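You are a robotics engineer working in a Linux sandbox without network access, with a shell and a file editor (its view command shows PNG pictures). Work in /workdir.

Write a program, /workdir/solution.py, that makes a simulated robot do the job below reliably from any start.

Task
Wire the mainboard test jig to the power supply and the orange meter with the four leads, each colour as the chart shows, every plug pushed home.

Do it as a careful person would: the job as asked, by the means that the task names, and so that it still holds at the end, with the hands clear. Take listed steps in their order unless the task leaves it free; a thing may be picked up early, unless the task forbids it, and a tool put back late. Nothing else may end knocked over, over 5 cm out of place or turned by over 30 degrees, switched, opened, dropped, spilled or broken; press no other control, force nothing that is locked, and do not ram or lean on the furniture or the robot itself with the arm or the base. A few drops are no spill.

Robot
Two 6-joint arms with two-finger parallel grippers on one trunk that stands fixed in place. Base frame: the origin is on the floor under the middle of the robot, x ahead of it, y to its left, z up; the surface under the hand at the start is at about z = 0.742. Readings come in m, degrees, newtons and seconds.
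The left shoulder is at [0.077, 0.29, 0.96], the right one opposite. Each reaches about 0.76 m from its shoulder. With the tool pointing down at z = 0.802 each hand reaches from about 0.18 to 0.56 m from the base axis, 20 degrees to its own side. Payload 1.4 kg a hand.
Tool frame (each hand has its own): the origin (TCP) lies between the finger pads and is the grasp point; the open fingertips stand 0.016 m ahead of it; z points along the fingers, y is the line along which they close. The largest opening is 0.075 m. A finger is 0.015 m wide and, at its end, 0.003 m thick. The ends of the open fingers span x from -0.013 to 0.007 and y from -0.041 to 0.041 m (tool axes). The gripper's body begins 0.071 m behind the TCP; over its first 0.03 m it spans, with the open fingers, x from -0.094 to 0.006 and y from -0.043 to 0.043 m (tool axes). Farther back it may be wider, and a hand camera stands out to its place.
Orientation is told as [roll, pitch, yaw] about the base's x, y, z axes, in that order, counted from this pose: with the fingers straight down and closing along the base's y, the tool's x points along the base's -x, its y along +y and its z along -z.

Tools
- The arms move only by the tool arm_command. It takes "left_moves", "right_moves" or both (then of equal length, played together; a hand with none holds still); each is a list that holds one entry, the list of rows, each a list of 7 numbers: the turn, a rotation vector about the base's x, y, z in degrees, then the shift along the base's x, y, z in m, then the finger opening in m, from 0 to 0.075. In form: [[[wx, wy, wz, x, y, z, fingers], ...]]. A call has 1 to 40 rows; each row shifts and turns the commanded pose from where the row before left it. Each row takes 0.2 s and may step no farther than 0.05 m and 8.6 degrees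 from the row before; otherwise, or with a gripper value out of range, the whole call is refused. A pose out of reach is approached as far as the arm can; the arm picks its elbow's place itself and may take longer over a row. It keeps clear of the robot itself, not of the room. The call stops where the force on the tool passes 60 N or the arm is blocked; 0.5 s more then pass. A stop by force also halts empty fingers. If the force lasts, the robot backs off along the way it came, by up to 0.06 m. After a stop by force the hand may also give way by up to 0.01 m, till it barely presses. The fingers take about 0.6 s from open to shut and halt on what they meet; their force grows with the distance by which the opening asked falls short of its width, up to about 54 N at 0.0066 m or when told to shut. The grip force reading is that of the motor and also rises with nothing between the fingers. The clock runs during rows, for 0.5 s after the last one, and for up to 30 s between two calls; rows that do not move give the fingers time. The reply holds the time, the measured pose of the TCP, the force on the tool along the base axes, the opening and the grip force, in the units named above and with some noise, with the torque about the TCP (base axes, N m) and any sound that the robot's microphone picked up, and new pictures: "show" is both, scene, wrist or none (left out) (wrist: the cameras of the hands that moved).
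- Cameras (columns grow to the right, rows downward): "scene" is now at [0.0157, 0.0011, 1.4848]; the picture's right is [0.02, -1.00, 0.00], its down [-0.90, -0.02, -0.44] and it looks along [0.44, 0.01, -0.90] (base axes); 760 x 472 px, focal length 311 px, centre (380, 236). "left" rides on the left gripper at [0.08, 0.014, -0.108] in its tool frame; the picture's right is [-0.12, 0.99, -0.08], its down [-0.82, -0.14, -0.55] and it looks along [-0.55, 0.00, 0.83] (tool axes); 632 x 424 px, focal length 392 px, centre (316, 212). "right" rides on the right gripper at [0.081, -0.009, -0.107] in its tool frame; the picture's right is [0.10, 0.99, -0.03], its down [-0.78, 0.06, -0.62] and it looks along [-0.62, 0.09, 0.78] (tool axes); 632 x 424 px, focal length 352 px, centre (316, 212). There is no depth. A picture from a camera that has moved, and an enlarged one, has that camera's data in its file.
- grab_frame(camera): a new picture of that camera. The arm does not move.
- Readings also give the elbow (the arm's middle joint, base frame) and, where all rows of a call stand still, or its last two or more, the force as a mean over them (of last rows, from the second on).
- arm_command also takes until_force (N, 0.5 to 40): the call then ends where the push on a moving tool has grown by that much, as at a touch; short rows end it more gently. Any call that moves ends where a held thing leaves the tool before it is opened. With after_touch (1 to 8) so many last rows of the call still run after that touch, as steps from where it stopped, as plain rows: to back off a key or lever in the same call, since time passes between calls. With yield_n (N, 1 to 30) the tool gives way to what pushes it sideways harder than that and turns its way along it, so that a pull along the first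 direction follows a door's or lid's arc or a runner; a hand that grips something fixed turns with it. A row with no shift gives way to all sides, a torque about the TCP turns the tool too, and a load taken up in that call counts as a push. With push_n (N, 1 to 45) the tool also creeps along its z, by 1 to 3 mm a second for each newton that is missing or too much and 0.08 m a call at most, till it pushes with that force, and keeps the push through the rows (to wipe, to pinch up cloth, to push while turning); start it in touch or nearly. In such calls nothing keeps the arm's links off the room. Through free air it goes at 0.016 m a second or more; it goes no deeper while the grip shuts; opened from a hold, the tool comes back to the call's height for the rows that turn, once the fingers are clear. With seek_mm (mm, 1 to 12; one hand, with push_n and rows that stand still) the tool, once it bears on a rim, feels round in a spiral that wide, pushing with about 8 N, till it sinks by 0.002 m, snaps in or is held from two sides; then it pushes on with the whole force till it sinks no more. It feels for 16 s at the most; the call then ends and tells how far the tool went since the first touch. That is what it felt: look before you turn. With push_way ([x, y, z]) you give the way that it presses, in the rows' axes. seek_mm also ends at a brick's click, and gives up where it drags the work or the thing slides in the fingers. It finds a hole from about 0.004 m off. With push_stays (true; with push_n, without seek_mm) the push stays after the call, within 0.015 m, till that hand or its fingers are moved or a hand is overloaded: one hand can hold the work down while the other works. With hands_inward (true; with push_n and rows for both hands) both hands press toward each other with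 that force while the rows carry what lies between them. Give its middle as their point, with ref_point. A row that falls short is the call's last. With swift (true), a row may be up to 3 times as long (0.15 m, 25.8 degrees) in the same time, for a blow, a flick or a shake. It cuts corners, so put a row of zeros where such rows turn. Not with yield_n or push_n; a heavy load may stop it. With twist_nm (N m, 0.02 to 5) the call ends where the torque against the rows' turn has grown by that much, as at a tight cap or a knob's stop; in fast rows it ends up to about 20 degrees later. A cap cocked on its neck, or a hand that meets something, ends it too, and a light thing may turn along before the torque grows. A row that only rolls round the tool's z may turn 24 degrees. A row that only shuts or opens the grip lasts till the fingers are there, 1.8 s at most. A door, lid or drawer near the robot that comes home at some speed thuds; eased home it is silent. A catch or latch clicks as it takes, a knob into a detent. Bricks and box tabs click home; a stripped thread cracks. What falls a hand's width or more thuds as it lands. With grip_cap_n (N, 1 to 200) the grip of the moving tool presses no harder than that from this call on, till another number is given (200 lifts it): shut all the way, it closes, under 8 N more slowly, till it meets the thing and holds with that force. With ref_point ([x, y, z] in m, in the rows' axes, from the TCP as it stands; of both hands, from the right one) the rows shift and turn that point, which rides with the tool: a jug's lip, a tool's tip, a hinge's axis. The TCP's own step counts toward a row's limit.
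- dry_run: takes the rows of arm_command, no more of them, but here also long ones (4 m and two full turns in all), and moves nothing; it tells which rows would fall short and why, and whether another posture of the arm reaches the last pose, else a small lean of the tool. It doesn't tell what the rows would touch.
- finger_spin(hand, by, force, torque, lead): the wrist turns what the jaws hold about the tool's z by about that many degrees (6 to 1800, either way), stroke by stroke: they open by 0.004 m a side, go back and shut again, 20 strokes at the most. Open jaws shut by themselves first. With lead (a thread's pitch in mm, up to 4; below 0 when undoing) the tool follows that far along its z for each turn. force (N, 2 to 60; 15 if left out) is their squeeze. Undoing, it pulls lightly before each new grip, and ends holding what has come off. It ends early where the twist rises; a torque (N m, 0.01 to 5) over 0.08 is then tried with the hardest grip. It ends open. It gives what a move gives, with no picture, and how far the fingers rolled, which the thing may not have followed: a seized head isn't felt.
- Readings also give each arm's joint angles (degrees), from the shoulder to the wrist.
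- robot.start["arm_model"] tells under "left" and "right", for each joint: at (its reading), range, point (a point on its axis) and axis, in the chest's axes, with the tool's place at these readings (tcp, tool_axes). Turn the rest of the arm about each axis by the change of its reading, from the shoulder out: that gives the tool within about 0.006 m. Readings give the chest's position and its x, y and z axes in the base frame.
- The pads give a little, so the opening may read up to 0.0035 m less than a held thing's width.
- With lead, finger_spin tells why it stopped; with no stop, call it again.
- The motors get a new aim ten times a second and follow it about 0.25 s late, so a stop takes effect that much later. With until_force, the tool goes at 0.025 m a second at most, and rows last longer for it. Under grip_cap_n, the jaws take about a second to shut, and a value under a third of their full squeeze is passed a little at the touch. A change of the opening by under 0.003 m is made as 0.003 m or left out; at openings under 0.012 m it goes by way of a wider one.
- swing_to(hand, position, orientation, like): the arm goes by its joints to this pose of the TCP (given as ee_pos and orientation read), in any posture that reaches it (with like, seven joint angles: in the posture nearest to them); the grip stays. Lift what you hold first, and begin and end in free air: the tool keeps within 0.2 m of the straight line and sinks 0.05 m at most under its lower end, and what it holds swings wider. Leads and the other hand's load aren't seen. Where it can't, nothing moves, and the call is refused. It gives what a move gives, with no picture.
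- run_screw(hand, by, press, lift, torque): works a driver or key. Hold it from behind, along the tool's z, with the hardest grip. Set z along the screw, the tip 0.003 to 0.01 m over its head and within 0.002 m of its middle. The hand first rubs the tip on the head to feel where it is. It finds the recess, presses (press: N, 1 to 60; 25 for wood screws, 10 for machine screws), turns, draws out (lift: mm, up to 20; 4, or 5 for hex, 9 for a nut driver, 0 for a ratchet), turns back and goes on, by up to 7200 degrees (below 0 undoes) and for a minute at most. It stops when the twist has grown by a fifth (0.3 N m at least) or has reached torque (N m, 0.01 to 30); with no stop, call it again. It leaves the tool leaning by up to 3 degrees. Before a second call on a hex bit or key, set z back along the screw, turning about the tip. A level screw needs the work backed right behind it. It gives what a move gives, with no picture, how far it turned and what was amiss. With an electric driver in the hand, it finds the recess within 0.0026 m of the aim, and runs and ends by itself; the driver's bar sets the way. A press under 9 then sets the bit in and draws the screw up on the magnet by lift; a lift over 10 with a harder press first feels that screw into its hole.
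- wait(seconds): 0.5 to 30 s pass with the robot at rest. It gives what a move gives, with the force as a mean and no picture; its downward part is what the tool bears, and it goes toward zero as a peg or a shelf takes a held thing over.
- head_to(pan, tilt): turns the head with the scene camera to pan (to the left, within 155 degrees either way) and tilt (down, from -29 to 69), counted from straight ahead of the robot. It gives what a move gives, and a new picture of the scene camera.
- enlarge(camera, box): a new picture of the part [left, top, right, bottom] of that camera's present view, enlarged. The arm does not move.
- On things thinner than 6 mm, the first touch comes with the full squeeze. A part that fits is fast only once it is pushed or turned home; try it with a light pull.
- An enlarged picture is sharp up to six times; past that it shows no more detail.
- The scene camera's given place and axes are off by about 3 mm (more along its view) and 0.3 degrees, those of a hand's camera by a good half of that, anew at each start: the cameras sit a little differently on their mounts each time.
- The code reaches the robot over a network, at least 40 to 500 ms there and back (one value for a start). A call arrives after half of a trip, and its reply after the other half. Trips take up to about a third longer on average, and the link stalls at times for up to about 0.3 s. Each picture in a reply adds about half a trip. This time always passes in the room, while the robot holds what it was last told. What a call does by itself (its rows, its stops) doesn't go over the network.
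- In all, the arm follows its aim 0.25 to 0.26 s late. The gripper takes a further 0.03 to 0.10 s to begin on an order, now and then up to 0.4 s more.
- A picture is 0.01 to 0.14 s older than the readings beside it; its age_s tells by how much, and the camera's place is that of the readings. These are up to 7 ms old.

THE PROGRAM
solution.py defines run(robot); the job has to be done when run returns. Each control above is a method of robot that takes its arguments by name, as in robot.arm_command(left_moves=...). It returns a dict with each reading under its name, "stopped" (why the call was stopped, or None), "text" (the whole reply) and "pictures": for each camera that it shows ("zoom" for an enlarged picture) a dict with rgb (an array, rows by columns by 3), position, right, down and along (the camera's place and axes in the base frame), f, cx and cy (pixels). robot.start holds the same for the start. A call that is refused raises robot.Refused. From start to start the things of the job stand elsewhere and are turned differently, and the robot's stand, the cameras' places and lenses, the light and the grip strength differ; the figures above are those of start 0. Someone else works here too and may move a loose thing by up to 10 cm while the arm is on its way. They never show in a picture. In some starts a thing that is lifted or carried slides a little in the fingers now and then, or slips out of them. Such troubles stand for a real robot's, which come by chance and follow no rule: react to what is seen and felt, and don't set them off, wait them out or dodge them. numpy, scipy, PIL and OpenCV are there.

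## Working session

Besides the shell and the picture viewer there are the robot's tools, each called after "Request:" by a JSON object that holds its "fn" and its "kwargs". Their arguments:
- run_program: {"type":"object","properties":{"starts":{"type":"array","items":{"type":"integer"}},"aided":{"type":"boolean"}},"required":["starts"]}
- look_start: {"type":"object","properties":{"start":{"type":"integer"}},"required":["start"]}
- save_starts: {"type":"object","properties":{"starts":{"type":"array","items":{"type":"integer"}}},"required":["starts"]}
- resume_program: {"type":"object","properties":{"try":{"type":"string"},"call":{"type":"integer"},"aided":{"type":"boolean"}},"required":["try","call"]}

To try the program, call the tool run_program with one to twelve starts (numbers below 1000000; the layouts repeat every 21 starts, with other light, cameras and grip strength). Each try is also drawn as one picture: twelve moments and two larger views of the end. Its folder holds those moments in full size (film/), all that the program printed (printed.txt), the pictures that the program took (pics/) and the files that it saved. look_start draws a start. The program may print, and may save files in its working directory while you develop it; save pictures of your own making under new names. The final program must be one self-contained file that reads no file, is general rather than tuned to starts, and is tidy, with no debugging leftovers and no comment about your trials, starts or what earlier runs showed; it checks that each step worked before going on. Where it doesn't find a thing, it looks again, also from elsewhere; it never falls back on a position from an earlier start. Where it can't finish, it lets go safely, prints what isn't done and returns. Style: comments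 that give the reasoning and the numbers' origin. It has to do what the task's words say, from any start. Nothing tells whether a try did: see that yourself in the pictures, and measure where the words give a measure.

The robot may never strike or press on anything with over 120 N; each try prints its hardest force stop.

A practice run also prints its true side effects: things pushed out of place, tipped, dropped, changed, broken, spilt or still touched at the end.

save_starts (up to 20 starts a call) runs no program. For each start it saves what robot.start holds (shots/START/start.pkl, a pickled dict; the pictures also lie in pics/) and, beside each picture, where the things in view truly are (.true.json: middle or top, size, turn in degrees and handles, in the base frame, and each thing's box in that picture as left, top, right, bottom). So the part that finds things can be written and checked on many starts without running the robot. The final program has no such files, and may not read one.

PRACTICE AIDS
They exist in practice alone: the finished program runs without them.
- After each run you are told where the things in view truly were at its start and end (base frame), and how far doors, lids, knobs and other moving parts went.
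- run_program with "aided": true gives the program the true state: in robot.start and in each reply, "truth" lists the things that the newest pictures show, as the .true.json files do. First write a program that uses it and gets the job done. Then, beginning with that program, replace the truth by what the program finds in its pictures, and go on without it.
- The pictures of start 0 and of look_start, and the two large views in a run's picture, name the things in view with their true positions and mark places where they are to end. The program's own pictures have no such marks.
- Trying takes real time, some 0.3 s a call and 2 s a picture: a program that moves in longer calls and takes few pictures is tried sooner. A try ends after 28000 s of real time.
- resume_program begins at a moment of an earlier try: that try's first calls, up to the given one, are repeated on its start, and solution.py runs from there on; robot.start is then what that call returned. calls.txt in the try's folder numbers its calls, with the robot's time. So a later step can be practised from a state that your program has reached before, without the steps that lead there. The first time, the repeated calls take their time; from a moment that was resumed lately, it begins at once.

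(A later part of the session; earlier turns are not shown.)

```bash
cd /workdir && cat src/j_job.py
```

```text
# ---------------------------------------------------------------- the job


# `lifts` are the places over which a loose lead is to be held up. `options` are the good ways into the socket, and
# `insertion` is the one to take, or None if the plug is first to be laid ready for them.
Task = namedtuple('Task', 'cost name plug lifts options insertion')


class Job:
    """Chooses and takes the steps."""

    def __init__(self, robot):
        self.link = Link(robot)
        self.bench = Bench(self.link)
        self.pilots = [Pilot(Arm(self.link, side), self.bench) for side in ('left', 'right')]
        self.pilots[0].mate, self.pilots[1].mate = self.pilots[::-1]
        self.random = np.random.default_rng(0)
        self.wiring, self.tries, self.wipes, self.turns = {}, Counter(), Counter(), 0
        self.failures = Counter()       # for each socket, how many of the latest tries in a row have gone wrong

    def look(self, points, focal, understand):
        """Take pictures of the points until they are understood, with the head turned another way each time."""
        for pan in (0, 20, -20):
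            try:
                return understand(self.bench.photograph(points, focal, pan))
            except Failed as trouble:
                print(f'Looking again: {trouble}.')
        raise Failed('the pictures could not be made sense of')

    def prepare(self):
        """Find the devices, read the chart and calibrate. That corrects the bench's height, so all is located anew."""
        bench = self.bench
        for pilot in self.pilots:
            pilot.arm.move([Arm.PARK])
            calibrate_mount(pilot.arm)
        ahead = np.transpose(grid(np.arange(0.2, 0.76, 0.05), np.arange(-0.55, 0.56, 0.05), [bench.height]))
        self.look(ahead, 1150, bench.find_fixtures)
        self.wiring = self.look(bench.chart.points()[::50, ::50], 700, bench.read_chart)
        self.survey()
        calibrate(self.pilots, bench)
        self.look([bench.sockets[name].panel.origin for name in SOCKET_NAMES[3:]], 1150, bench.find_fixtures)
        self.survey()
        bench.supply_home = bench.supply

    def survey(self):
        self.look(self.bench.ground().points()[::50, ::50], 1150, self.bench.survey)

    def partner(self, name):
        """The socket for the other end of the same lead."""
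        return next(other for other in self.wiring if self.wiring[other] == self.wiring[name] and other != name)

    def side(self, name):
        """-1 for a socket whose lead goes to the supply on the left, 1 if it goes to the meter on the right."""
        return -1 if 'supply' in name + self.partner(name) else 1

    def open_sockets(self):
        """The sockets whose turn it is. The jig is screwed down and comes first; the light meter comes last,
        when little is left to do that could pull at it. A socket that keeps failing is put off, then given up."""
        def rank(name):
            return self.tries[name] // 8, ['jig', 'supply', 'meter'].index(name.split()[0])

        names = [name for name in self.wiring if name not in self.bench.wired and self.tries[name] < 16]
        return [name for name in names if rank(name) == min(map(rank, names))]

    def trail(self, name):
        """Points from which a lead is to hang on its way to this socket, so that its lower plug comes to lie in the
        open on the lead's own side, with the cable straight and in front of the devices."""
        bench, colour = self.bench, self.wiring[name]
        places = self.random.uniform(MAT.low, MAT.high, (3000, 3)) * [1, 1, 0]
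        spots = bench.frame.world(places[self.side(name) * places[:, 0] > 0.1])
        front = pierce(bench.sockets[name].panel.world([0, -0.11, 0]), UP, bench.frame)
        free = bench.free_ground(colour, np.linspace(spots, (spots + front) / 2, 10))
        cost = 5 * np.maximum(0.06 - free[0], 0) + np.maximum(0.03 - free, 0).mean(0)
        cost += np.abs(norm(spots - front) - 0.28) - 0.3 * np.abs(bench.frame.local(spots)[:, 0])
        cost += 3 * np.maximum(0.14 - norm(spots - bench.supply.origin), 0)     # its tall case would bar the hand
        spot = spots[cost.argmin()]
        return [spot + along * (front - spot) + height * LEAD_LENGTH * UP
                for along, height in ((0, 1.1), (0.1, 0.78), (0.75, 0.45))]

    def resting_places(self, plug, options=()):
        """Poses on the mat round a plug, as middles and azimuths, and the cost of its lying there.

        A plug springs back by about 0.02 m and 25 degrees when it is let go. So it is not enough that one of
        the insertions can take it as it is laid: the poses round that one have to do too."""
        bench = self.bench
        x, _, z = bench.frame.local(plug.middle)
        starts = np.maximum(MAT.low[:2], [x - 0.3, -1]) + self.random.uniform(0, 0.025, 2)
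        ranges = (np.arange(starts[0], min(x + 0.3, MAT.high[0]), 0.025), np.arange(starts[1], MAT.high[1], 0.025),
                  plug.azimuth + np.arange(0, 360, 20) * DEG)
        xs, ys, azimuths = grid(*ranges)
        middles, ready = bench.frame.world(np.c_[xs, ys, z + 0 * xs]), np.zeros(len(xs), bool)
        for option in options:
            ready[~ready] = can_take(option.pilot, option.hold, middles[~ready], azimuths[~ready])
        costs = 60 * np.maximum(0.04 - bench.free_ground(plug.colour, middles), 0)
        costs += 100 * np.maximum(0.03 - bench.slack(plug.colour, middles), 0)
        # The wider blur leads toward good poses that one move does not reach.
        for weight, blur in ((6, [0.8, 0.8, 1.25]), (3, [4, 1, 3])):
            chance = ndimage.gaussian_filter(ready.reshape([len(values) for values in ranges]) * 1.0, blur,
                                             mode=['constant', 'constant', 'wrap'])
            costs += weight * (1 - chance.ravel())
        return middles, azimuths, costs

    def cable_costs(self, plug, middles):
        """What the way that its cable lies adds to the cost of moving the plug to each of these places."""
        course = self.bench.course(plug)
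        # Beyond its first 0.16 m the cable will stay where it lies, and the plug should not be laid on it.
        costs = sum(8 * np.maximum(0.035 - norm(middles - point), 0) for point in course[200::10])
        # A loop that hangs over the bench's edge takes up any slack that it is given, and draws the plugs after it.
        for far_side in course[self.bench.overhangs(course)][-1:]:
            costs = costs + 100 * np.maximum(norm(plug.middle - far_side) + 0.04 - norm(middles - far_side), 0)
        return costs

    def choose_place(self, pilot, hold, plug, places):
        """The cost and the pose of the best of the resting places in which this hold can lay the plug."""
        middles, azimuths, costs = places
        # A plug that is led pin first draws its cable straight behind it, and then stays as it is laid.
        shifts = middles - plug.middle - 0.05 * heading(azimuths)
        costs = costs + 6 * norm(shifts) - 6 * np.minimum((shifts * heading(azimuths)).sum(1), 0)
        costs += 0.4 * wrapped(azimuths - plug.azimuth) ** 2
        held = middles + hold.origin[0] * heading(azimuths)
        costs += 60 * np.maximum(0.02 + MAT.distance(self.bench.frame.local(held)), 0)
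        costs += 100 * np.maximum(-hold.origin[0] - self.bench.slack(plug.colour, held), 0)
        for some in np.array_split(np.argsort(costs), 20)[:12]:
            some = some[can_take(pilot, hold, middles[some], azimuths[some])]
            if len(some):
                return costs[some[0]], Frame.level(middles[some[0]], azimuths[some[0]])
        return np.inf, None

    def grips(self, plug):
        """Ways to take hold of a lead's end, as (cost, the plug as if its cable were straight, how far behind it)."""
        bench, course = self.bench, self.bench.course(plug)

        def cost(point, azimuth, width):
            misses = sum(norm(miss - point) < 0.02 for miss in bench.misses)
            return bench.crowding(plug.colour, point, azimuth, width) / 30 + 3 * misses

        grips = [(cost(plug.middle, plug.azimuth, PLUG_WIDTH), plug, 0)] if plug.score else []
        seen = sample(bench.maps[plug.colour], bench.ground().pixel(course))
        lengths = np.cumsum(norm(np.diff(course, axis=0)))
        # What is missing of a lead whose plug does not show may hang over the bench's edge. An arch takes up 0.045 m.
        missing = LEAD_LENGTH - 0.045 * len(bench.anchors(plug.colour)) - lengths.max(initial=0)
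        hidden = 0 if plug.score else np.clip(missing, 0, 0.12)
        for i in range(15, len(course) - 15, 8):
            back, azimuth = lengths[i] + hidden, azimuth_of(course[i - 15] - course[i + 15])
            if 0.035 < lengths[i] < 0.19 and seen[i - 15:i + 15].mean() > 0.8:
                grips.append((1 + 15 * back + cost(course[i], azimuth, 4 * MM),
                              plug._replace(middle=course[i] + back * heading(azimuth), azimuth=azimuth), back))
        return grips

    def lay_ready(self, plug, options, whim):
        """Move a plug that cannot be taken for its socket as it lies, by its body or else by its cable.

        `whim` is how much chance may add to the cost of each way of doing that."""
        ways = [(cost + 0.01 * abs(lean) + whim * self.random.random(), pilot, end, back,
                 hold_at(lean * DEG, camera_ahead, back, self.bench.scale * PLUG_WIDTH))
                for cost, end, back in self.grips(plug)
                for pilot, camera_ahead, lean in itertools.product(self.pilots, (True, False), (0, 25, -25))]
        middles, azimuths, costs = self.resting_places(plug, options)
        places, plans = (middles, azimuths, costs + self.cable_costs(plug, middles)), []
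        for cost, pilot, end, back, hold in sorted(ways, key=lambda way: way[0]):
            if len(plans) < 8 and can_take(pilot, hold, end.middle, [end.azimuth])[0]:
                more, place = self.choose_place(pilot, hold, end, places)
                plans.append((cost + more, pilot, end, back, hold, place))
        cost, pilot, end, back, hold, place = min(plans, key=lambda plan: plan[0], default=[None] * 6)
        if not place:
            print('  rake')  #D
            return rake(self.pilots, plug)
        print('  stage', pilot.arm.side, round(cost, 2), round(back, 3), self.bench.frame.local([end.middle, place.origin])[:, :2].ravel().round(3), round(end.azimuth / DEG), round(azimuth_of(place.axes[:, 0]) / DEG))  #D
        pick(pilot, end, hold, CABLE_READS if back else PLUG_READS)
        lay_down(pilot, place)

    def turn_to(self, colour):
        """Tell the pilots which lead is being worked on."""
        for pilot in self.pilots:
            pilot.colour = colour

    def options(self, name):
        """The good ways into a socket, the best first. Each failure makes the choice wider."""
        self.turn_to(self.wiring[name])
        toward = unit(self.bench.sockets[self.partner(name)].panel.origin - self.bench.sockets[name].panel.origin)
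        options = sorted((option for pilot in self.pilots for option in insertions(pilot, name, toward)),
                         key=lambda option: option.cost)
        return [option for option in options if option.cost < options[0].cost + 1 + 0.3 * self.tries[name]]

    def supply_turn(self, names):
        """By how much the supply has to be turned for a hand to get at these sockets.

        In all it stays within 22 degrees and 0.044 m of where it stood, clear of the 30 and 0.05 that are allowed."""
        bench, supply, costs = self.bench, self.bench.supply, {}
        for angle in np.array([0, -4, 4, -8, 8, -14, 14]) * DEG:
            bench.place_supply(supply @ Frame.level(SUPPLY_PIVOT, angle) @ Frame.level(-SUPPLY_PIVOT, 0))
            shift, turned = bench.strayed(bench.supply)
            if not costs or (costs[0] > 4 and self.turns < 5 and turned < 22 * DEG and norm(shift) < 0.044):
                worst = max(min((option.cost for option in self.options(name)), default=20) for name in names)
                costs[angle] = worst + (angle != 0) * (2.5 + 4 * abs(angle) + 300 * max(norm(shift) - 0.03, 0))
        bench.place_supply(supply)
        return min(costs, key=costs.get)

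    def lifts(self, plug, trail):
        """The places over which a loose lead is held: first over where it comes free last, then along its trail."""
        free = self.bench.uncovered(plug)
        covered = len(free) < len(self.bench.course(plug))
        # Cables that lie on this one ride up on its far plug by a hand's length before they slide off,
        # and that should be well away from the bench's edge.
        x, y, _ = self.bench.frame.local(free[-1])
        return [self.bench.frame.world([x, np.clip(y, -0.14, -0.1), LEAD_LENGTH + 0.07 + 0.18 * covered]), *trail]

    def reluctance(self, name, plug):
        """How much speaks for leaving this plug and socket till later."""
        bench, course = self.bench, self.bench.course(plug)
        covered = 1 - len(bench.uncovered(plug)) / len(course)
        cost = (covered > 0) + 4 * covered + 0.5 * self.tries[name] + self.failures[name]
        # Of two sockets, the one goes first that the other's lead will arch over.
        cost += {'jig GND': 1, 'jig REF': 1, 'meter V': 3}.get(name, 0)
        # A lead that hangs over the bench's edge is taken up early, by the end that is nearer to that.
        cost -= np.mean(np.cumsum(bench.overhangs(course)) > 0)
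        # A plug in front of the supply goes before another one is plugged in above it.
        return cost - 3 * ('supply' in name and norm(plug.middle - bench.supply.origin) < 0.08)

    def tasks(self, name):
        """What could be done next for this socket with each loose plug of its colour."""
        bench, colour, options = self.bench, self.wiring[name], self.options(name)
        trail = [] if bench.anchors(colour) else self.trail(name)
        for plug in bench.plugs:
            if plug.colour != colour or not options:
                continue
            lifts = trail and self.lifts(plug, trail)
            crowding = bench.crowding(colour, plug.middle, plug.azimuth, PLUG_WIDTH)
            cost = self.reluctance(name, plug) + min(crowding / 30, 3)      # 30 mm2 are a centimetre of cable
            print('   task', name, bench.frame.local(plug.middle)[:2].round(2), round(plug.azimuth / DEG), 'crowd', crowding, round(cost, 1))  #D
            # An arm that has to stretch beyond 0.5 m cannot hold a lead up as high as it should.
            extras = np.array([option.cost + sum(10 * max(norm((spot - option.pilot.arm.foot)[:2]) - 0.5, 0)
                                                 for spot in lifts) for option in options])
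            good = [option._replace(cost=extra) for option, extra in zip(options, extras - extras.min()) if extra < 2]
            # Where it has failed twice running, the plug had better lie somewhere else.
            yield Task(cost + (-1 if self.failures[name] % 3 == 2 else 2), name, plug, lifts, good, None)
            for option in good:
                if (plug.score and crowding <= 20 + 10 * self.tries[name] and
                        can_take(option.pilot, option.hold, plug.middle, [plug.azimuth])[0]):
                    # After a failure chance has a say, so that the same thing is not tried over and over.
                    extra = self.random.uniform(0, 2) if self.failures[name] else option.cost
                    yield Task(cost + (option.cost + extra) / 2, name, plug, lifts, good, option)

    def work_on(self, task):
        """Plug the task's socket, or else lay its plug ready for that."""
        bench, name, insertion = self.bench, task.name, task.insertion
        self.turn_to(task.plug.colour)
        print(name, task.plug.colour, bench.frame.local(task.plug.middle)[:2].round(2), insertion and (insertion.pilot.arm.side, round(insertion.cost, 1), insertion.hold.axes[0].round(2)))  #D
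        cable = 'supply' not in name and self.wipes[name] < 2 and bench.cable_over(name, task.plug.colour)
        if cable:       # what still seems to lie there after two wipes arches high above the socket
            self.wipes[name] += 1
            print('  wipe', cable)  #D
            return wipe_off(self.pilots, *cable)
        if not insertion:
            return self.lay_ready(task.plug, task.options, whim=0.3 + min(self.failures[name], 3))
        pilot = insertion.pilot
        pick(pilot, task.plug, insertion.hold, PLUG_READS)
        # The leads lie woven together, and would hook into each other once both their ends were in. So a loose
        # one is peeled up, lifted free, and trailed down again on its own side on the way to the socket.
        for top in task.lifts:
            dangle(pilot, top)
        hole = sight_socket(insertion, name)
        # Only the supply can have been moved. Once a new survey has confirmed its place, the pin may feel for it.
        if hole is None and 'supply' in name and self.tries[name] % 2:
            raise Failed('it was not seen where it had been')
        if pilot.arm.read('grip_width') < PLUG_READS[0]:
            raise Failed('the plug has slipped from the fingers')
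        pin = Pin(insertion, bench.sockets[name].panel.origin if hole is None else hole, 5 + self.tries[name] / 3)
        bench.snapped[name] = pin.insert(twist=40 if 'supply' in name else 14)
        bench.wired[name] = task.plug.colour

    def put_down(self, pilot):
        """Lay what the hand holds on free ground nearby."""
        if pilot.arm.grip(0) < CABLE_READS[0]:
            pilot.hold = None
            return
        held = pilot.arm.frame() @ pilot.hold.inverse()
        below = pierce(held.origin, UP, self.bench.ground().frame)
        plug = Plug(pilot.colour, below, azimuth_of(held.axes[:, 1]) - 90 * DEG, 1)
        _, place = self.choose_place(pilot, pilot.hold, plug, self.resting_places(plug))
        if not place:
            raise Failed(f'no place was found for the {pilot.colour} lead')
        lay_down(pilot, place)

    def clear_away(self):
        """Lay down whatever is held, and park. A hand that cannot lay its lead down lets go where it is."""
        for attempt, pilot in itertools.product(range(6), self.pilots):
            try:
                if pilot.hold and attempt < 3:
                    self.put_down(pilot)
                if pilot.arm.opening == 0:
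                    pilot.arm.grip(JAW_GAP)
                pilot.hold = None
                if not pilot.parked():
                    pilot.hop(Arm.PARK)
            except Failed as trouble:
                print(f'Clearing away: {trouble}.')

    def step(self):
        """Do the most promising thing for the sockets whose turn it is."""
        names = self.open_sockets()
        angle = 'supply' in names[0] and self.supply_turn(names)
        tasks = [] if angle else [task for name in names for task in self.tasks(name)]
        task = min(tasks, key=lambda task: task.cost, default=None)
        name = task.name if task else names[0]
        self.tries[name] += 1
        try:
            if angle:
                print('turning supply', angle / DEG)  #D
                self.turns += 1
                turn_supply(self.pilots, angle)
            elif task:
                self.work_on(task)
            else:
                raise Failed('neither arm reaches it')
            self.failures[name] = 0
        except Failed as trouble:
            self.failures[name] += 1
            print(f'{name}: {trouble}.')
        self.clear_away()
        self.survey()

    def report(self):
        """Print what is not done."""
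        doubts = [f'{name} has no plug' if name not in self.bench.wired else
                  f'the plug in {name} was not heard to snap home' if not self.bench.snapped[name] else
                  f'the plug in {name} was not seen at the end' if name in self.bench.unseen else None
                  for name in self.wiring] or ['the chart was not read']
        if self.bench.supply_home:
            shift, turned = self.bench.strayed(self.bench.supply)
            doubts.append((norm(shift) > 0.05 or turned > 30 * DEG) and 'the supply has been pushed out of place')
        print(f"Not done: {'; '.join(filter(None, doubts))}." if any(doubts) else 'All eight plugs are home.')


def run(robot):
    job = Job(robot)
    try:
        job.prepare()
        while job.open_sockets():
            job.step()
    except Failed as trouble:
        print(f'Giving up: {trouble}.')
    job.report()
```

```bash
cd /workdir && grep -v '^    press\|^    rolls' runs/075_start36/printed.txt | cut -c1-220 | sed -n 70,260p
```

```text
  grip 0.0115 [-1.   0.9  0.2] [-0.5, -2.1, 7.1]
  touch 2 [ 0.5 -0.4  2.2] [0.6, -1.1, 1.3]
KEPT s5 at call 377 t 0 cpu 99
   task jig TEST [-0.16 -0.23] 137 crowd 136 5.2
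   task jig TEST [ 0.27 -0.14] 283 crowd 172 7.9
jig TEST yellow [-0.16 -0.23] None
  stage left 4.93 0.117 [-0.179 -0.172 -0.209 -0.173] 105 117
  touch -4 [ 0.6  0.6 -0.2] [-2.8, -0.6, 14.3]
  grip 0.0012 [1.5 0.7 0.3] [-0.5, -0.8, 8.8]
  touch 2 [0.7 0.8 3.6] [1.2, -1.3, 5.1]
  [407] heard thud, thud stopped None
Looking again: the yellow lead was not found.
Looking again: the yellow lead was not found.
KEPT s6 at call 428 t 0 cpu 113
   task jig TEST [-0.54  0.14] -77 crowd 0 1.0
jig TEST yellow [-0.54  0.14] None
  rake
  shove left 0.0005304998942606237 [-0.9037  0.3621 -0.2286] [-0.1388 -0.7526 -0.6437]
    shove -0.2 0 [-0.3 -0.4 -0.7] [-6.5, -6.8, 3.5]
    shove 2.4 0.0 [ 2.1 -1.6 -2.5] [6.1, 5.7, -1.7]
    shove 2.1 0.1 [ 1.9 -1.1 -2.4] [5.0, 6.2, -2.1]
    shove 2.2 0.2 [ 2.  -0.8 -2.5] [4.5, 5.5, -2.3]
    shove 0.6 0.2 [ 0.6  0.1 -2.8] [3.7, 4.1, -1.0]
    shove 0.1 0.0 [-0.1 -0.8 -2. ] [4.6, 5.7, -2.2]
    shove 0.1 0.0 [-0.5 -1.9 -2.6] [3.3, 4.3, -2.5]
    shove 1.0 0.0 [ 0.4 -1.9 -2.4] [3.3, 3.6, -1.4]
Looking again: the yellow lead was not found.
Looking again: the yellow lead was not found.
KEPT s7 at call 464 t 0 cpu 127
   task jig TEST [-0.54  0.14] -77 crowd 0 1.5
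jig TEST yellow [-0.54  0.14] None
  rake
jig TEST: no way was found to get at the yellow plug.
Looking again: the yellow lead was not found.
Looking again: the yellow lead was not found.
KEPT s8 at call 484 t 0 cpu 141
   task jig TEST [-0.54  0.14] -77 crowd 0 3.0
jig TEST yellow [-0.54  0.14] None
  rake
jig TEST: no way was found to get at the yellow plug.
Looking again: the yellow lead was not found.
Looking again: the yellow lead was not found.
KEPT s9 at call 504 t 0 cpu 154
   task jig TEST [-0.54  0.14] -77 crowd 0 4.5
jig TEST yellow [-0.54  0.14] None
  rake
jig TEST: no way was found to get at the yellow plug.
Looking again: the yellow lead was not found.
Looking again: the yellow lead was not found.
KEPT s10 at call 524 t 0 cpu 167
   task jig TEST [-0.54  0.14] -77 crowd 0 6.0
jig TEST yellow [-0.54  0.14] None
  rake
jig TEST: no way was found to get at the yellow plug.
Looking again: the yellow lead was not found.
Looking again: the yellow lead was not found.
KEPT s11 at call 544 t 0 cpu 180
   task jig TEST [-0.54  0.14] -104 crowd 0 7.5
jig TEST yellow [-0.54  0.14] None
  rake
jig TEST: no way was found to get at the yellow plug.
Looking again: the yellow lead was not found.
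Looking again: the yellow lead was not found.
KEPT s12 at call 564 t 0 cpu 193
   task supply - [-0.3  -0.22] 87 crowd 0 0.0
   task supply + [-0.3  -0.14] 132 crowd 20 0.7
supply - black [-0.3  -0.22] ('left', 0.0, array([-0.64,  0.  ,  0.77]))
  touch -4 [-2.2  0.9 -1.8] [-1.6, -3.4, 9.2]
  grip 0.0106 [-1.4  1.6 -1.6] [0.8, -1.0, 3.4]
  ring plain 0.85 [ 0.2  1.4 -0.6] [-0.2  1.3 -0.5]
  [614] heard snap stopped None
Looking again: the yellow lead was not found.
Looking again: the yellow lead was not found.
KEPT s13 at call 639 t 0 cpu 206
   task supply + [-0.3  -0.14] 132 crowd 36 5.5
supply + red [-0.3  -0.14] None
  stage left 4.05 0 [-0.303 -0.141 -0.365 -0.148] 132 72
  touch -4 [ 0.2 -0.2 -0.3] [-3.4, -3.0, 10.8]
  grip 0.0108 [ 1.2  0.2 -0. ] [-2.3, -0.5, 3.8]
  touch 2 [ 0.9 -0.6  2.3] [2.0, -3.9, 2.0]
Looking again: the yellow lead was not found.
Looking again: the yellow lead was not found.
KEPT s14 at call 690 t 0 cpu 219
   task supply + [-0.35 -0.15] 95 crowd 12 0.9
supply + red [-0.35 -0.15] ('left', 0.0, array([-0.64,  0.  ,  0.77]))
  touch -4 [-1.7  0.3 -2.4] [-1.8, -5.0, 8.6]
  grip 0.0108 [-0.8  0.8 -2.1] [-2.2, -2.8, 5.3]
  ring red 0.89 [ 0.1  0.6 -0.7] [-0.2  0.5 -0.7]
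  [739] heard snap stopped None
Looking again: the yellow lead was not found.
Looking again: the yellow lead was not found.
KEPT s15 at call 764 t 0 cpu 231
   task meter COM [ 0.1  -0.27] -158 crowd 0 -1.0
   task meter V [-0.54  0.14] -77 crowd 0 3.0
meter COM blue [ 0.1  -0.27] None
  stage left 6.1 0.128 [ 0.13  -0.351 -0.016 -0.208] -151 122
  touch -4 [ 0.2 -0.5  0.4] [-1.0, 1.2, 10.3]
  grip 0.0016 [ 1.1 -0.7  0.9] [0.5, 0.9, 3.2]
  touch 2 [0.9 0.6 2.8] [0.3, 0.1, 0.7]
Looking again: the yellow lead was not found.
Looking again: the yellow lead was not found.
KEPT s16 at call 815 t 0 cpu 244
   task meter COM [ 0.08 -0.27] -163 crowd 0 -0.5
   task meter V [-0.54  0.14] -77 crowd 0 3.0
meter COM blue [ 0.08 -0.27] None
  stage left 5.61 0.133 [ 0.076 -0.361 -0.01  -0.21 ] -167 117
  touch -4 [-0.4 -0.4 -0. ] [-1.2, 3.4, 14.3]
  grip 0.0016 [ 0.5 -2.2  0.6] [1.2, 0.0, 7.9]
  touch 2 [-0.  -0.3  2.8] [-0.5, 1.6, 1.4]
Looking again: the yellow lead was not found.
Looking again: the yellow lead was not found.
KEPT s17 at call 866 t 0 cpu 258
   task meter COM [ 0.1  -0.27] -167 crowd 0 0.0
   task meter V [-0.54  0.14] -77 crowd 0 3.0
meter COM blue [ 0.1  -0.27] None
  stage left 5.54 0.129 [ 0.089 -0.357 -0.051 -0.205] -170 133
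  touch -4 [-0.5  0.1  0.1] [-2.7, 1.2, 13.6]
  grip 0.0012 [-0.1  0.1  0.8] [-2.6, 0.3, 6.4]
  touch 2 [0.7 0.9 1.7] [-1.2, -0.8, 2.7]
Looking again: the yellow lead was not found.
Looking again: the yellow lead was not found.
KEPT s18 at call 917 t 0 cpu 273
   task meter COM [ 0.03 -0.27] -170 crowd 0 0.5
   task meter V [-0.54  0.14] -77 crowd 0 3.0
meter COM blue [ 0.03 -0.27] None
  stage left 5.58 0.159 [-0.008 -0.361 -0.067 -0.2  ] 176 110
  touch -4 [-0.  -0.1 -0. ] [-1.8, 1.7, 13.5]
  grip 0.0021 [0.2 0.  0.6] [-0.4, -0.4, 6.4]
  touch 2 [0.4 1.7 2. ] [-1.4, 1.8, 1.7]
Looking again: the yellow lead was not found.
Looking again: the yellow lead was not found.
KEPT s19 at call 967 t 0 cpu 287
   task meter COM [ 0.08 -0.27] -160 crowd 0 1.0
   task meter V [-0.54  0.14] -77 crowd 0 3.0
meter COM blue [ 0.08 -0.27] None
  stage left 5.55 0.134 [ 0.09  -0.36  -0.001 -0.206] -158 120
  touch -4 [-0.4 -0.2 -0.1] [-0.5, 2.4, 14.6]
  grip 0.0016 [ 0.1 -1.3  0.5] [-1.7, 2.0, 7.3]
  touch 2 [-0.1  0.6  3. ] [-0.6, 0.9, 0.9]
Looking again: the yellow lead was not found.
Looking again: the yellow lead was not found.
KEPT s20 at call 1018 t 0 cpu 302
   task meter COM [ 0.11 -0.27] -158 crowd 0 1.5
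   task meter V [-0.54  0.14] -77 crowd 0 3.0
meter COM blue [ 0.11 -0.27] None
  stage left 5.27 0.129 [ 0.103 -0.351  0.012 -0.208] -165 122
  touch -4 [-0.  -0.2  0. ] [0.3, 0.1, 12.5]
  grip 0.0009 [ 0.2 -0.9  0.7] [-1.1, -0.3, 6.0]
  touch 2 [-0.3  0.8  1.6] [-3.6, 1.8, 1.3]
Looking again: the yellow lead was not found.
Looking again: the yellow lead was not found.
KEPT s21 at call 1069 t 0 cpu 316
   task meter COM [ 0.11 -0.27] -158 crowd 0 2.0
   task meter V [-0.54  0.14] -77 crowd 0 3.0
meter COM blue [ 0.11 -0.27] None
  stage left 5.43 0.129 [ 0.104 -0.351  0.007 -0.2  ] -166 122
  touch -4 [-1.  -0.2  0.3] [-2.3, 2.1, 10.5]
  grip 0.0007 [-1.1 -0.4  1.1] [-0.2, -0.3, 4.4]
  touch 2 [0.  0.1 1.6] [0.6, -0.2, 2.0]
Looking again: the yellow lead was not found.
Looking again: the yellow lead was not found.
KEPT s22 at call 1120 t 0 cpu 331
   task meter COM [ 0.11 -0.27] -154 crowd 0 2.5
   task meter V [-0.54  0.14] -104 crowd 0 3.0
meter COM blue [ 0.11 -0.27] None
  stage left 5.32 0.139 [ 0.091 -0.354 -0.022 -0.196] -173 126
  touch -4 [-0.3 -0.   0.4] [-2.4, 2.1, 9.5]
  grip 0.0012 [ 0.1 -0.4  1. ] [0.7, -0.6, 4.7]
  touch 2 [0.9 0.  2.6] [-0.9, 0.5, 0.9]
Looking again: the yellow lead was not found.
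Looking again: the yellow lead was not found.
KEPT s23 at call 1171 t 0 cpu 346
   task meter V [-0.54  0.14] -77 crowd 0 3.0
meter V yellow [-0.54  0.14] None
  rake
meter V: no way was found to get at the yellow plug.
Looking again: the yellow lead was not found.
Looking again: the yellow lead was not found.
KEPT s24 at call 1191 t 0 cpu 360
   task meter V [-0.54  0.14] -77 crowd 0 4.5
meter V yellow [-0.54  0.14] None
  rake
meter V: no way was found to get at the yellow plug.
Looking again: the yellow lead was not found.
Looking again: the yellow lead was not found.
KEPT s25 at call 1211 t 0 cpu 374
   task meter V [-0.54  0.14] -77 crowd 0 6.0
meter V yellow [-0.54  0.14] None
  rake
meter V: no way was found to get at the yellow plug.
Looking again: the yellow lead was not found.
```

```bash
cd /workdir && cat src/i_skill.py
```

```text
# ---------------------------------------------------------------- handling

# The finger openings that go with a good grip. A plug is square, and may be caught by its faces or by its edges.
PLUG_READS, EDGE_READS, CABLE_READS = (9 * MM, 17.5 * MM), (12.5 * MM, 17.5 * MM), (0.4 * MM, 5 * MM)
BEND = 0.55     # mm per N by which the fingers stay behind where the motors read them when they press sideways
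INWARD = np.array([1.0, 0, 0])
TOUCH = 2.5 * INWARD        # half of what makes the supply slide


def descend(pilot, grasp, lowest):
    """Lower the hand to a height over the grasp, or until it is held up; returns the height that it has come to."""
    arm = pilot.arm
    pilot.hop(arm.reach(grasp.moved(HOVER * UP)))
    arm.approach([grasp.moved(height * MM * UP) for height in (42, 30, 21, 15)])
    height = np.inf
    for aim in np.arange(11 * MM, lowest - MM, -3 * MM):
        arm.press([grasp.moved(aim * UP)])
        before, height = height, (arm.frame().origin - grasp.origin)[2]
        # Higher up than the bench can be, a hand that only lags is more likely held by a joint's friction.
        if height > aim + 2 * MM and (height < 4 * MM or before - height < MM):
            break
    print('  touch', round(aim * 1e3), ((arm.frame().origin - grasp.origin) * 1e3).round(1), arm.read('wrist_force'))  #D
    arm.press([grasp.moved((height - MM) * UP)])
    return height


def square_up(pilot, grasp):
    """Change a grip on a plug's edges, in which it would swivel under the push, for one on its faces.

    It is the cable's twist that stands a plug on an edge. So the hand rolls until the fingers meet its faces,
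    and rolls back with just so much play between them that it settles on the bench."""
    arm, lying = pilot.arm, grasp @ pilot.hold.inverse()
    for roll in (25 * DEG, -25 * DEG):
        poses = [lying @ Frame((4 * share - 1) * MM * UP, turn(INWARD, share * roll)) @ pilot.hold
                 for share in np.linspace(0, 1, 6)]
        if (EDGE_READS[0] < arm.read('grip_width') < EDGE_READS[1] and
                pilot.room(arm.reach(poses[-1].moved(6 * MM * UP))[None], JAW_GAP)[0] > 0):
            arm.grip(21 * MM)
            arm.press(poses)
            print('  rolled', roll / DEG, ((arm.frame().origin - poses[-1].origin) * 1e3).round(1), arm.read('wrist_force'))  #D
            arm.grip(arm.grip(0) + 3.5 * MM)
            arm.press(poses[::-1])
            arm.grip(0)
            print('  squared', arm.read('grip_width'), ((arm.frame().origin - grasp.origin) * 1e3).round(1), arm.read('wrist_force'))  #D


def pick(pilot, plug, hold, widths):
    """Take a lead with that hold. The fingertips are set on the bench, which fixes the height of the grip."""
    arm, grasp = pilot.arm, Frame.level(plug.middle, plug.azimuth) @ hold
    arm.opening = JAW_GAP
    if descend(pilot, grasp, -4 * MM) < 7 * MM:     # they may stand on a cable, but on nothing thicker
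        pilot.hold = hold
        arm.grip(0)
        square_up(pilot, grasp)
    width = arm.read('grip_width')
    print('  grip', width, ((arm.frame().origin - grasp.origin) * 1e3).round(1), arm.read('wrist_force'))  #D
    # A cable that is caught beside the plug reads like a grip on its edges.
    with_cable = width > EDGE_READS[0] and pilot.bench.crowding(plug.colour, plug.middle, plug.azimuth, PLUG_WIDTH) > 8
    if with_cable or not widths[0] < width < widths[1]:
        arm.grip(JAW_GAP)
        pilot.hold = None
    arm.press([grasp.moved(share * HOVER * UP) for share in (0.3, 0.6, 1)])
    if not pilot.hold:
        pilot.bench.misses.append(grasp.world(FINGERTIPS))
        raise Failed(f'the fingers stayed {width / MM:.1f} mm apart and did not get the {plug.colour} lead')


def lay_down(pilot, place):
    """Lay the held plug on the bench in the pose `place`."""
    grasp = place @ pilot.hold
    descend(pilot, grasp, 2 * MM)
    pilot.arm.grip(JAW_GAP)
    pilot.hold = None
    pilot.arm.press([grasp.moved(share * HOVER * UP) for share in (0.3, 0.6, 1)])


def dangle(pilot, top):
    """Hold the lead so that its cable hangs down from that point, or as near to it as the arm can."""
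    arm, random, count = pilot.arm, pilot.random, 6000
    misses = random.normal(0, 1, (count, 3)) * random.uniform(0, 0.3, (count, 1)) ** 2
    tool = pilot.postures(top + misses, [30, -50, -110], [170, 50, 110])
    bend = apply(tool, pilot.hold.local([-0.055, 0, 0]))        # the cable turns down this far behind the held plug
    q = arm.solve(tool, top + misses - bend)
    # With the fingers raised, the cable would fall back over the hand.
    cost = 30 * norm(misses) + 15 * bend[:, 2] + 2 * np.maximum(tool[:, 2, 2], 0) + 0.5 * norm((q - arm.q)[:, 3:])
    cost += 200 * np.maximum(0.03 - pilot.room(q, PLUG_WIDTH), 0)
    best = cost.argmin()
    print('  dangle', pilot.bench.frame.local(top).round(2), misses[best].round(2), bend[best].round(2), np.degrees(q[best]).round(), tool[best, 2, 2].round(2))  #D
    pilot.go(q[best])


def shove(pilots, spots, free=1):
    """Lead the shut fingertips along a level line of points, the first `free` of which are to touch no device.

    The hand leans as there is the most room. False if no arm can do it."""
    way = unit(spots[-1] - spots[0])
    checks = [(spot, np.eye(3)) for spot in [spots[0] + HOVER * UP, *spots[:free]]]
    checks.append((spots[0], turn(np.cross(UP, way), 10 * DEG)))        # as it tilts when its tips are held back
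    for pilot in pilots:
        arm, tools = pilot.arm, pilot.postures(np.tile(spots[0], (2000, 1)), [130, -35, -110], [220, 35, 110])
        room = np.where(arm.slack(arm.solve(tools, spots[-1] - tools @ FINGERTIPS)) > 5 * DEG, 1.0, -1)
        for spot, tilt in checks:
            tools, room = tools[room > 0], room[room > 0]
            if len(tools):
                room = np.minimum(room, pilot.room(arm.solve(tilt @ tools, spot - tilt @ tools @ FINGERTIPS), 0))
        if np.any(room > 0):
            poses = [Frame(spot - tools[room.argmax()] @ FINGERTIPS, tools[room.argmax()]) for spot in spots]
            arm.opening = 0
            pilot.hop(arm.reach(poses[0].moved(HOVER * UP)))
            arm.approach([poses[0].moved(share * HOVER * UP) for share in (0.6, 0.35, 0.2)])
            force = 0
            print('  shove', arm.side, room.max(), poses[0].axes.T @ way, poses[0].axes[2])  #D
            for pose in poses:
                # A leaning hand that is held back would dig in. So it makes up for its lag, and lifts a little.
                arm.press([pose], force * (way + 0.3 * UP), FINGERTIPS)
                lag = (pose.world(FINGERTIPS) - arm.frame().world(FINGERTIPS)) @ way / MM
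                print('    shove', round(lag, 1), round(force, 1), ((arm.frame().world(FINGERTIPS) - pose.world(FINGERTIPS)) * 1e3).round(1), arm.read('wrist_force'))  #D
                force = np.clip(force + 0.3 * (lag - 2), 0, 12)     # the wrist gives 1 mm for each 0.3 N
            halfway = poses[len(poses) // 2]
            arm.press([halfway, halfway.moved(HOVER * UP)])
            return True
    return False


def turn_supply(pilots, angle):
    """Turn the supply about its rear by pushing its side near the front, as low as may be so that it does not tip."""
    bench = pilots[0].bench
    # Friction and the arm's bending keep the fingertips about 6 mm behind their aim.
    pushes = np.linspace(-0.02, 6 * MM + SUPPLY_PIVOT[1] * abs(angle), 20) - bench.scale * SUPPLY_SIZE[0] / 2
    if not any(shove(pilots, [bench.supply.world([np.sign(angle) * push, 0.012, height]) for push in pushes])
               for height in (0.04, 0.07, 0.1)):
        raise Failed('neither arm can turn the supply')


def rake(pilots, plug):
    """Draw a plug out into the open by its sleeve, body or pin: shut fingers get in where open ones do not."""
    bench, random = pilots[0].bench, pilots[0].random
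    lines = [plug.middle + along * MM * heading(plug.azimuth) - 2 * MM * UP +
             np.outer(np.linspace(-gap * MM, 0.09, 8), heading(plug.azimuth + way * DEG))
             for along, gap in ((-22, 12), (0, 16), (22, 12)) for way in (-120, -90, -60, 60, 90, 120)]
    lines.sort(key=lambda line: -bench.free_ground(plug.colour, line).sum() * random.uniform(0.7, 1))
    if not any(shove(pilots, line) for line in lines[:9]):
        raise Failed(f'no way was found to get at the {plug.colour} plug')


def wipe_off(pilots, point, azimuth):
    """Push a cable sideways off a panel, and as nearly as may be toward the mat's middle, which gives it slack."""
    ways = heading(azimuth + np.array([-135, -110, -90, -70, -45, 45, 70, 90, 110, 135]) * DEG)
    ways = ways[np.argsort(ways @ (point - pilots[0].bench.frame.world([0, -0.15, 0])))]
    if not any(shove(pilots, point - 2 * MM * UP + np.outer(np.linspace(-0.012, length, 8), way), free=8)
               for length in (0.07, 0.025) for way in ways):
        raise Failed('the cable that lies across it is out of reach')


def hold_down_supply(pilot):
    """Bear down on the supply's top with the shut fingertips, which more than doubles what it takes to slide it.

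    Returns the hand's pose, or None if it cannot get there."""
    arm, bench = pilot.arm, pilot.bench
    _, depth, height = bench.scale * SUPPLY_SIZE
    spots = bench.supply.world(pilot.random.uniform([-0.03, 0.05, height], [0.03, depth - 0.02, height], (3000, 3)))
    tools = pilot.postures(spots, [120, -35, -110], [220, 35, 110])
    low, high = [arm.solve(tools, spots + rise * UP - tools @ FINGERTIPS) for rise in (0.015, HOVER)]
    # The robot keeps the arms' aims apart, and that of a pushing hand lies about 0.04 m beyond it.
    gap = pilot.gap_to_mate(*pilot.spheres(low, 0)) - 0.04
    gap[np.minimum(pilot.room(low, 0), pilot.room(high, 0)) < 0.01] = -1
    best = np.argmin(tools[:, 2, 2] - 20 * np.minimum(gap, 0.06))       # upright, if there is room
    print('    gap', gap[best], tools[best, 2, 2], np.degrees(low[best]).round(), bench.supply.local(spots[best]))  #D
    if gap[best] < 0:
        return None
    pose = Frame(spots[best] - tools[best] @ FINGERTIPS, tools[best])
    arm.opening = 0
    try:
        pilot.go(arm.reach(pose.moved(HOVER * UP)))
        arm.approach([pose.moved(share * HOVER * UP) for share in (0.6, 0.35, 0.2)])
        arm.press([pose])
        arm.press([pose], bench.supply.axes @ [0, -5, -25], FINGERTIPS)
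    except Failed as trouble:
        print(f'The supply cannot be held down: {trouble}.')
        return None
    return pose


def sight_socket(insertion, name):
    """The socket's hole as the hand camera sees it, from a pose as near to the insertion's as shows it well."""
    pilot = insertion.pilot
    arm, bench, socket = pilot.arm, pilot.bench, pilot.bench.sockets[name]
    turns = pilot.random.normal(0, 1, (3000, 3)) * pilot.random.uniform(0, 0.9, (3000, 1))
    tool = Rotation.from_rotvec(turns).as_matrix() @ (insertion.pin @ insertion.hold).axes
    # 21 degrees off the tool's axis and 8 to one side, the view passes both the picture's edge and the held plug.
    aside = pilot.random.choice([-8, 8], len(tool)) * DEG
    sight = turn([0, 1, 0], -21 * DEG) @ turn([1, 0, 0], aside) @ UP
    distance = pilot.random.uniform(0.16, 0.26, len(tool))
    q = arm.solve(tool, socket.panel.origin - apply(tool, arm.mount.origin * [1, 0, 1] + distance[:, None] * sight))
    squareness = -apply(tool, sight) @ socket.panel.axes[:, 2]
    cost = norm(turns) + 2 * distance + 10 * np.maximum(0.45 - squareness, 0) - 0.5 * squareness
    cost += 100 * np.maximum(0.012 - pilot.room(q, PLUG_WIDTH), 0)
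    patch = Patch(socket.panel, (-0.02, 0.02), (-0.02, 0.02), 0.4 * MM)
    for _ in range(2):
        best = cost.argmin()
        pilot.hop(q[best])
        views = arm.look(socket.panel.origin, 1200)
        for ring in find_rings(views, patch, bench.scale * RING_RADIUS):
            miss, ray = ring.point - socket.panel.origin, unit(ring.point - views[0].frame.origin)
            print('  ring', ring.colour, round(ring.score, 2), (miss * 1e3).round(1), ((miss - ray * (miss @ ray)) * 1e3).round(1))  #D
            # The next socket is over twice that far away, and a cable across the ring takes up to half of its score.
            if ring.colour == socket.colour and ring.score > 0.45 and norm(miss) < 12 * MM:
                return ring.point - ray * (miss @ ray)      # along the ray the picture tells nothing
        cost[aside == aside[best]] += 1
    return None


class Pin:
    """The pin of a held plug at its socket.

    Its tip's place is counted in mm from the hole as seen: inward, across the fingers, and the way that they point.
    The hole may lie about 5 mm from where it was seen, so the pin is set down 10 mm short of it and slid across."""

    CLEAR = -24     # the depth from which the pin comes, and to which it backs off

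    def __init__(self, insertion, hole, leeway):
        self.pilot, self.arm = insertion.pilot, insertion.pilot.arm
        self.tip = insertion.hold.local([self.pilot.bench.scale * (PLUG_LENGTH / 2 + PIN_LENGTH), 0, 0])
        self.tool = (insertion.pin @ insertion.hold).axes
        inward = insertion.pin.axes[:, 0]
        across = unit(np.cross(self.tool[:, 2], inward))
        self.hole = Frame(hole, np.transpose([inward, across, np.cross(inward, across)]))
        self.down = -UP @ self.hole.axes * (1 - INWARD)     # across the pin, so zero for an upright one
        self.level, self.supply = norm(self.down) > 0.5, self.pilot.bench.supply
        self.plugs_home = self.arm.link.snaps - self.arm.link.pops
        self.surface = 4                    # the depth at which the panel is met; the arm's bending adds to it
        self.expected = (-leeway, 12)       # the depths between which that is believable
        self.deepest = PIN_LENGTH / MM + 3  # beyond this, the plug slips in the fingers or the device slides
        self.brace = None                   # the pose in which the other hand holds the device

    def pose(self, place, roll=0):
        axes = turn(self.hole.axes[:, 0], roll * DEG) @ self.tool
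        return Frame(self.hole.world(np.multiply(place, MM)) - axes @ self.tip, axes)

    def place(self):
        return self.hole.local(self.arm.frame().world(self.tip)) / MM

    def felt(self):
        """The force with which the tip presses, as far as the motors can tell."""
        return -np.array(self.arm.read('wrist_force')) @ self.hole.axes

    def press(self, place, force=np.zeros(3), rolls=(0,)):
        self.arm.press([self.pose(place, roll) for roll in rolls], self.hole.axes @ force, self.tip)
        print('    press', np.round(place, 1), '%g' % round(force[0], 1), '%g' % round(norm(force[1:]), 1), self.place().round(1), (np.array(self.arm.read('wrist_force')) @ self.hole.axes).round(0))  #D
        return self.place()

    def snapped(self):
        return self.arm.link.snaps - self.arm.link.pops > self.plugs_home

    def land(self, lane, along):
        """Set the tip on the panel, which is where it stays behind its aim and a light push gets it no farther.

        It comes from high enough up that the joints' friction, worth up to 8 mm, is all taken up on the way."""
        self.arm.press([self.pose([depth, lane, along]) for depth in (self.CLEAR, -15)])
        self.arm.approach([self.pose([depth, lane, along]) for depth in (-12, -9, -6.5)])
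        for depth in range(-4, 15, 2):
            tip = self.press([depth, lane, along])[0]
            overdue = self.level and depth > self.surface + 3       # the supply may give way to less than can be felt
            if overdue or (depth > tip + 2.5 and self.press([tip, lane, along], TOUCH)[0] < tip + 1.5):
                if not self.expected[0] < tip < self.expected[1]:
                    break
                self.surface, self.expected = tip, (tip - 4, tip + 4)
                return
        self.press([self.CLEAR, lane, along])
        raise Failed('the pin did not meet the panel where it should, so the plug or the panel has shifted')

    def nudge(self):
        """A light, straight push that sinks a tip which is on the hole's bevel; returns how deep it then is."""
        return self.press(self.place(), 4 * INWARD, (6, -6, 0))[0] - self.surface

    def sweep(self, lane, along):
        """Slide the tip over the panel; True if it seems to be caught.

        The tip slides the way the fingers point, which drives a caught pin in rather than out."""
        self.land(lane, along)
        aim, place, trail = np.array([self.surface, lane, along]), self.place(), []
        while True:
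            before, place = place, self.press(aim, TOUCH)
            # A tip that sticks must not be forced on: 11 N turn the plug in the fingers.
            # Unless it is at the hole, it is lifted so that it catches up with its aim.
            if self.felt()[2] > 5 and place[0] - self.surface < 1.5:
                if self.nudge() > 2:
                    return True
                self.press(aim - 1.5 * INWARD)
                place = self.press(aim, TOUCH)
            lag = aim[2] - place[2]
            trail.append([place[0], lag])
            self.surface, drag = np.median(trail[:-3] or trail[:1], axis=0)
            # In the hole, the tip has sunk by more than the readings scatter, and it stays behind its aim.
            if (place[0] - self.surface > 1.5 and lag - drag > 2.5) or lag > 10:
                self.nudge()
                return True
            if place[2] - 0.6 * lag > 8:        # the arm bends, so the tip drags still farther behind than is read
                return False
            # A step is shorter than the reach of the hole. Steering has no effect unless the tip is moving.
            steer = 0.25 * np.clip(place[2] - before[2], 0, 2) * (lane - place[1])
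            aim[1:] = np.clip(aim[1] + steer, lane - 3, lane + 3), aim[2] + 1.4

    def twists(self, span):
        """Rolls (degrees) that turn the plug to and fro through that span, or as much of it as there is room for."""
        slid = max(self.place()[0] - self.surface - PIN_LENGTH / MM, 0) if self.level else 0
        self.pilot.bench.place_supply(self.supply.moved(slid * MM * self.hole.axes[:, 0]))
        rolls = np.arange(-span, span + 1, 2)
        poses, middle = [self.pose([12 + slid, 0, 0], roll) for roll in rolls], len(rolls) // 2
        q = self.arm.solve(np.array([pose.axes for pose in poses]), np.array([pose.origin for pose in poses]))
        gaps = self.pilot.gaps(q, PLUG_WIDTH)
        blocked = np.any(gaps < np.minimum(gaps[:, [middle]] - 2 * MM, -5 * MM), axis=0)     # the margins allow 5 mm
        blocked = (blocked | (self.arm.slack(q) < 3 * DEG)) & (np.abs(rolls) > 4)
        free = sorted(rolls[~blocked & (blocked.cumsum() == blocked.cumsum()[middle])], key=abs)[:middle + 1]
        ends = [0, max(free), min(free), 0]
        return np.concatenate([np.linspace(a, b, 2 + abs(b - a) // 7)[1:] for a, b in zip(ends, ends[1:])])

    def push(self, span):
        """Push ever harder until the plug snaps or it is plain that it will not. True if the pin is in the hole.

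        The socket's spring takes up to about 20 N, but the supply slides under 5. So a level pin also bears down,
        the more so if the supply gives way. Twisting takes away the friction that this causes in the socket."""
        mouth = place = tip = self.place()
        down, fingers = self.down, self.tool[:, 2] @ self.hole.axes
        stiff = self.tool @ unit(self.arm.hand + self.tip) @ self.hole.axes
        force, share, relief, missed = 5, 0.8, 0, False
        print('    rolls', self.twists(span).min(), self.twists(span).max())  #D
        for count in range(60):
            load = force * INWARD + (2 if self.brace else min(share * force, 28)) * down
            aim = mouth + (place - mouth) * INWARD + ((place - mouth) @ down) * down
            try:
                place = self.press(aim, load - relief * stiff, self.twists(span))
            except Failed as trouble:
                print(f'Easing off: {trouble}.')
                break
            before, tip = tip, place - BEND * (load - (load @ fingers) * fingers)
            depth, gain, drop = tip[0] - self.surface, tip[0] - before[0], (tip - mouth) @ down
            # The first 7 mm of a socket are free, and it keeps a level pin from dropping.
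            missed = (count > 1 and place[0] - self.surface < 4.5) or (drop > 5 and depth < 7)
            strained = force > 32 or norm(self.felt()) > 42     # the robot stops a move at 60 N
            if self.snapped() or missed or strained or drop > 9 or depth > self.deepest:
                break
            # On the line from the wrist to the tip, a millimetre's error makes 8 N; friction reads as up to 12.
            relief = max(relief + 0.7 * ((self.felt() - load) @ stiff - 12), 0)
            if depth > 13 and gain > 1:         # deeper than where a plug snaps: the supply is sliding
                share = min(share + 0.15, 1.4)
            force = max(5, force * np.interp(gain, [0, 2.5, 5], [1.25, 1, 0.9]))        # no harder while it moves
        self.press(tip - max((tip - mouth) @ down - 3, 0) * down, 1.5 * INWARD)      # right a plug that has tilted
        return not missed

    def steady_supply(self):
        """Have the other hand hold the supply if it can. If not, the supply may slide for a while and is drawn back."""
        self.draw_back()
        self.brace = hold_down_supply(self.pilot.mate)
        self.deepest = self.place()[0] - self.surface + 25
        print('    brace', bool(self.brace))  #D

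    def draw_back(self):
        """Bring the supply back by its plug if it has slid away. Lifting a little eases it and locks the pin."""
        if self.brace:
            self.pilot.mate.arm.press([self.brace, self.brace.moved(HOVER * UP)])
        place, snapped = self.place(), self.snapped()
        slid = place[0] - self.surface - PIN_LENGTH / MM
        if snapped:         # the plug holds well enough to make up for earlier tries too
            slid += max(self.pilot.bench.strayed(self.supply)[0] @ self.hole.axes[:, 0], 0) / MM
        if slid > 15:       # less may be only the arm's bending, and does no harm
            for back in np.arange(0, slid + 8, 8):
                if self.snapped() == snapped and self.arm.slack(self.arm.reach(self.pose(place - back * INWARD))) > 0:
                    self.press(place - back * INWARD, -3 * self.down)
            for force in (6, 1.5):          # seat the plug again
                self.press(self.place(), force * (INWARD + self.down), self.twists(14))

    def regrip(self):
        """Let the plug straighten itself in case it is wedged, and take it farther back in case the fingers are
        what has met the panel."""
        place = self.place()
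        if not self.level:      # an upright plug that has not snapped is 12 mm deep at most
            place[0] = min(place[0], self.surface + 12)
        self.deepest = max(self.deepest, place[0] - self.surface + 7)
        self.arm.grip(self.arm.read('grip_width') + 8 * MM)
        self.tip = self.tip + 3 * MM * self.hole.axes[:, 0] @ self.tool
        self.arm.approach(3 * [self.pose(place)])
        if self.arm.grip(0) < PLUG_READS[0]:
            self.let_go()
            raise Failed('the plug fell out of the socket')

    def let_go(self):
        """Open the fingers by 4 mm a side, and draw them straight back as far as there is room."""
        self.arm.grip(self.arm.read('grip_width') + 8 * MM)
        self.pilot.hold = None
        hand = self.arm.frame()
        path = self.arm.solve(hand.axes, hand.world(np.outer([5, 12, 20, 30, 45, 60, 80, 100], -MM * UP)))
        free = self.pilot.room(path, self.arm.opening) > -5 * MM
        self.arm.move(path[:2 + np.argmin(np.r_[free[2:], False])])

    def enter(self, twist):
        """Search lane by lane. Where it was only friction that caught the tip, it is set down again farther on."""
        for lane in (0, 2.2, -2.2, 4.4, -4.4):      # a hole catches from about 1.7 mm off
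            along, caught = -10, True
            while caught and along < 5:
                caught = self.sweep(lane, along)
                if self.snapped() or (caught and self.push(twist)):
                    return
                along = max(along + 2.5, self.place()[2] - 3)
                self.press([self.CLEAR, *self.place()[1:]])
        raise Failed('the pin did not find the hole')

    def insert(self, twist):
        """True if the plug went home; False if it is left in the socket short of that."""
        self.pilot.hop(self.arm.reach(self.pose([self.CLEAR, 0, -10])))
        try:
            self.enter(twist)
            for remedy in [self.steady_supply, self.regrip] * 2 if self.level else [self.regrip] * 2:
                if not self.snapped():
                    remedy()
                    if not self.push(40):
                        self.press([self.CLEAR, *self.place()[1:]])
                        raise Failed('the pin came out of the hole again')
            self.draw_back()
        except Failed as trouble:
            # A plug that is in has to be left there: pulling at it would lift the meter out of its cradle.
            if not self.pilot.hold or self.place()[0] < self.surface + 5:
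                raise
            print(f'Leaving the plug as it is: {trouble}.')
        self.let_go()
        return self.snapped()
```

```bash
cd /workdir && cat surv.py && python3 surv.py runs/075_start36 3,4,5,6 0.8 2
```

```text
exec(open('/workdir/dev/off.py').read())
# usage: surv.py RUN steps(comma) [scale] [cols]
R=sys.argv[1]; steps=[int(x) for x in sys.argv[2].split(',')]; s=float(sys.argv[3]) if len(sys.argv)>3 else 0.5
G=surveys(R); n=len(glob.glob(R+'/s*.pkl')); first=min(int(os.path.basename(f)[1:-4]) for f in glob.glob(R+'/s*.pkl')); G=G[-n:]
ims=[]
for k in steps:
    b=load_job(R+'/s%d.pkl'%k).bench; P=b.ground(); im=rectify([loadview(f) for f in G[k-first]],P)
    for p in b.plugs:
        cv2.circle(im,tuple(P.pixel(p.middle+0.04*heading(p.azimuth)).astype(int)),5,(0,255,0) if p.score else (255,0,255),-1)
    cv2.putText(im,'s%d'%k,(10,100),0,1.5,(255,0,255),3); ims.append(im[50:])
show(ims,int(sys.argv[4]) if len(sys.argv)>4 else 2,s=s)
```

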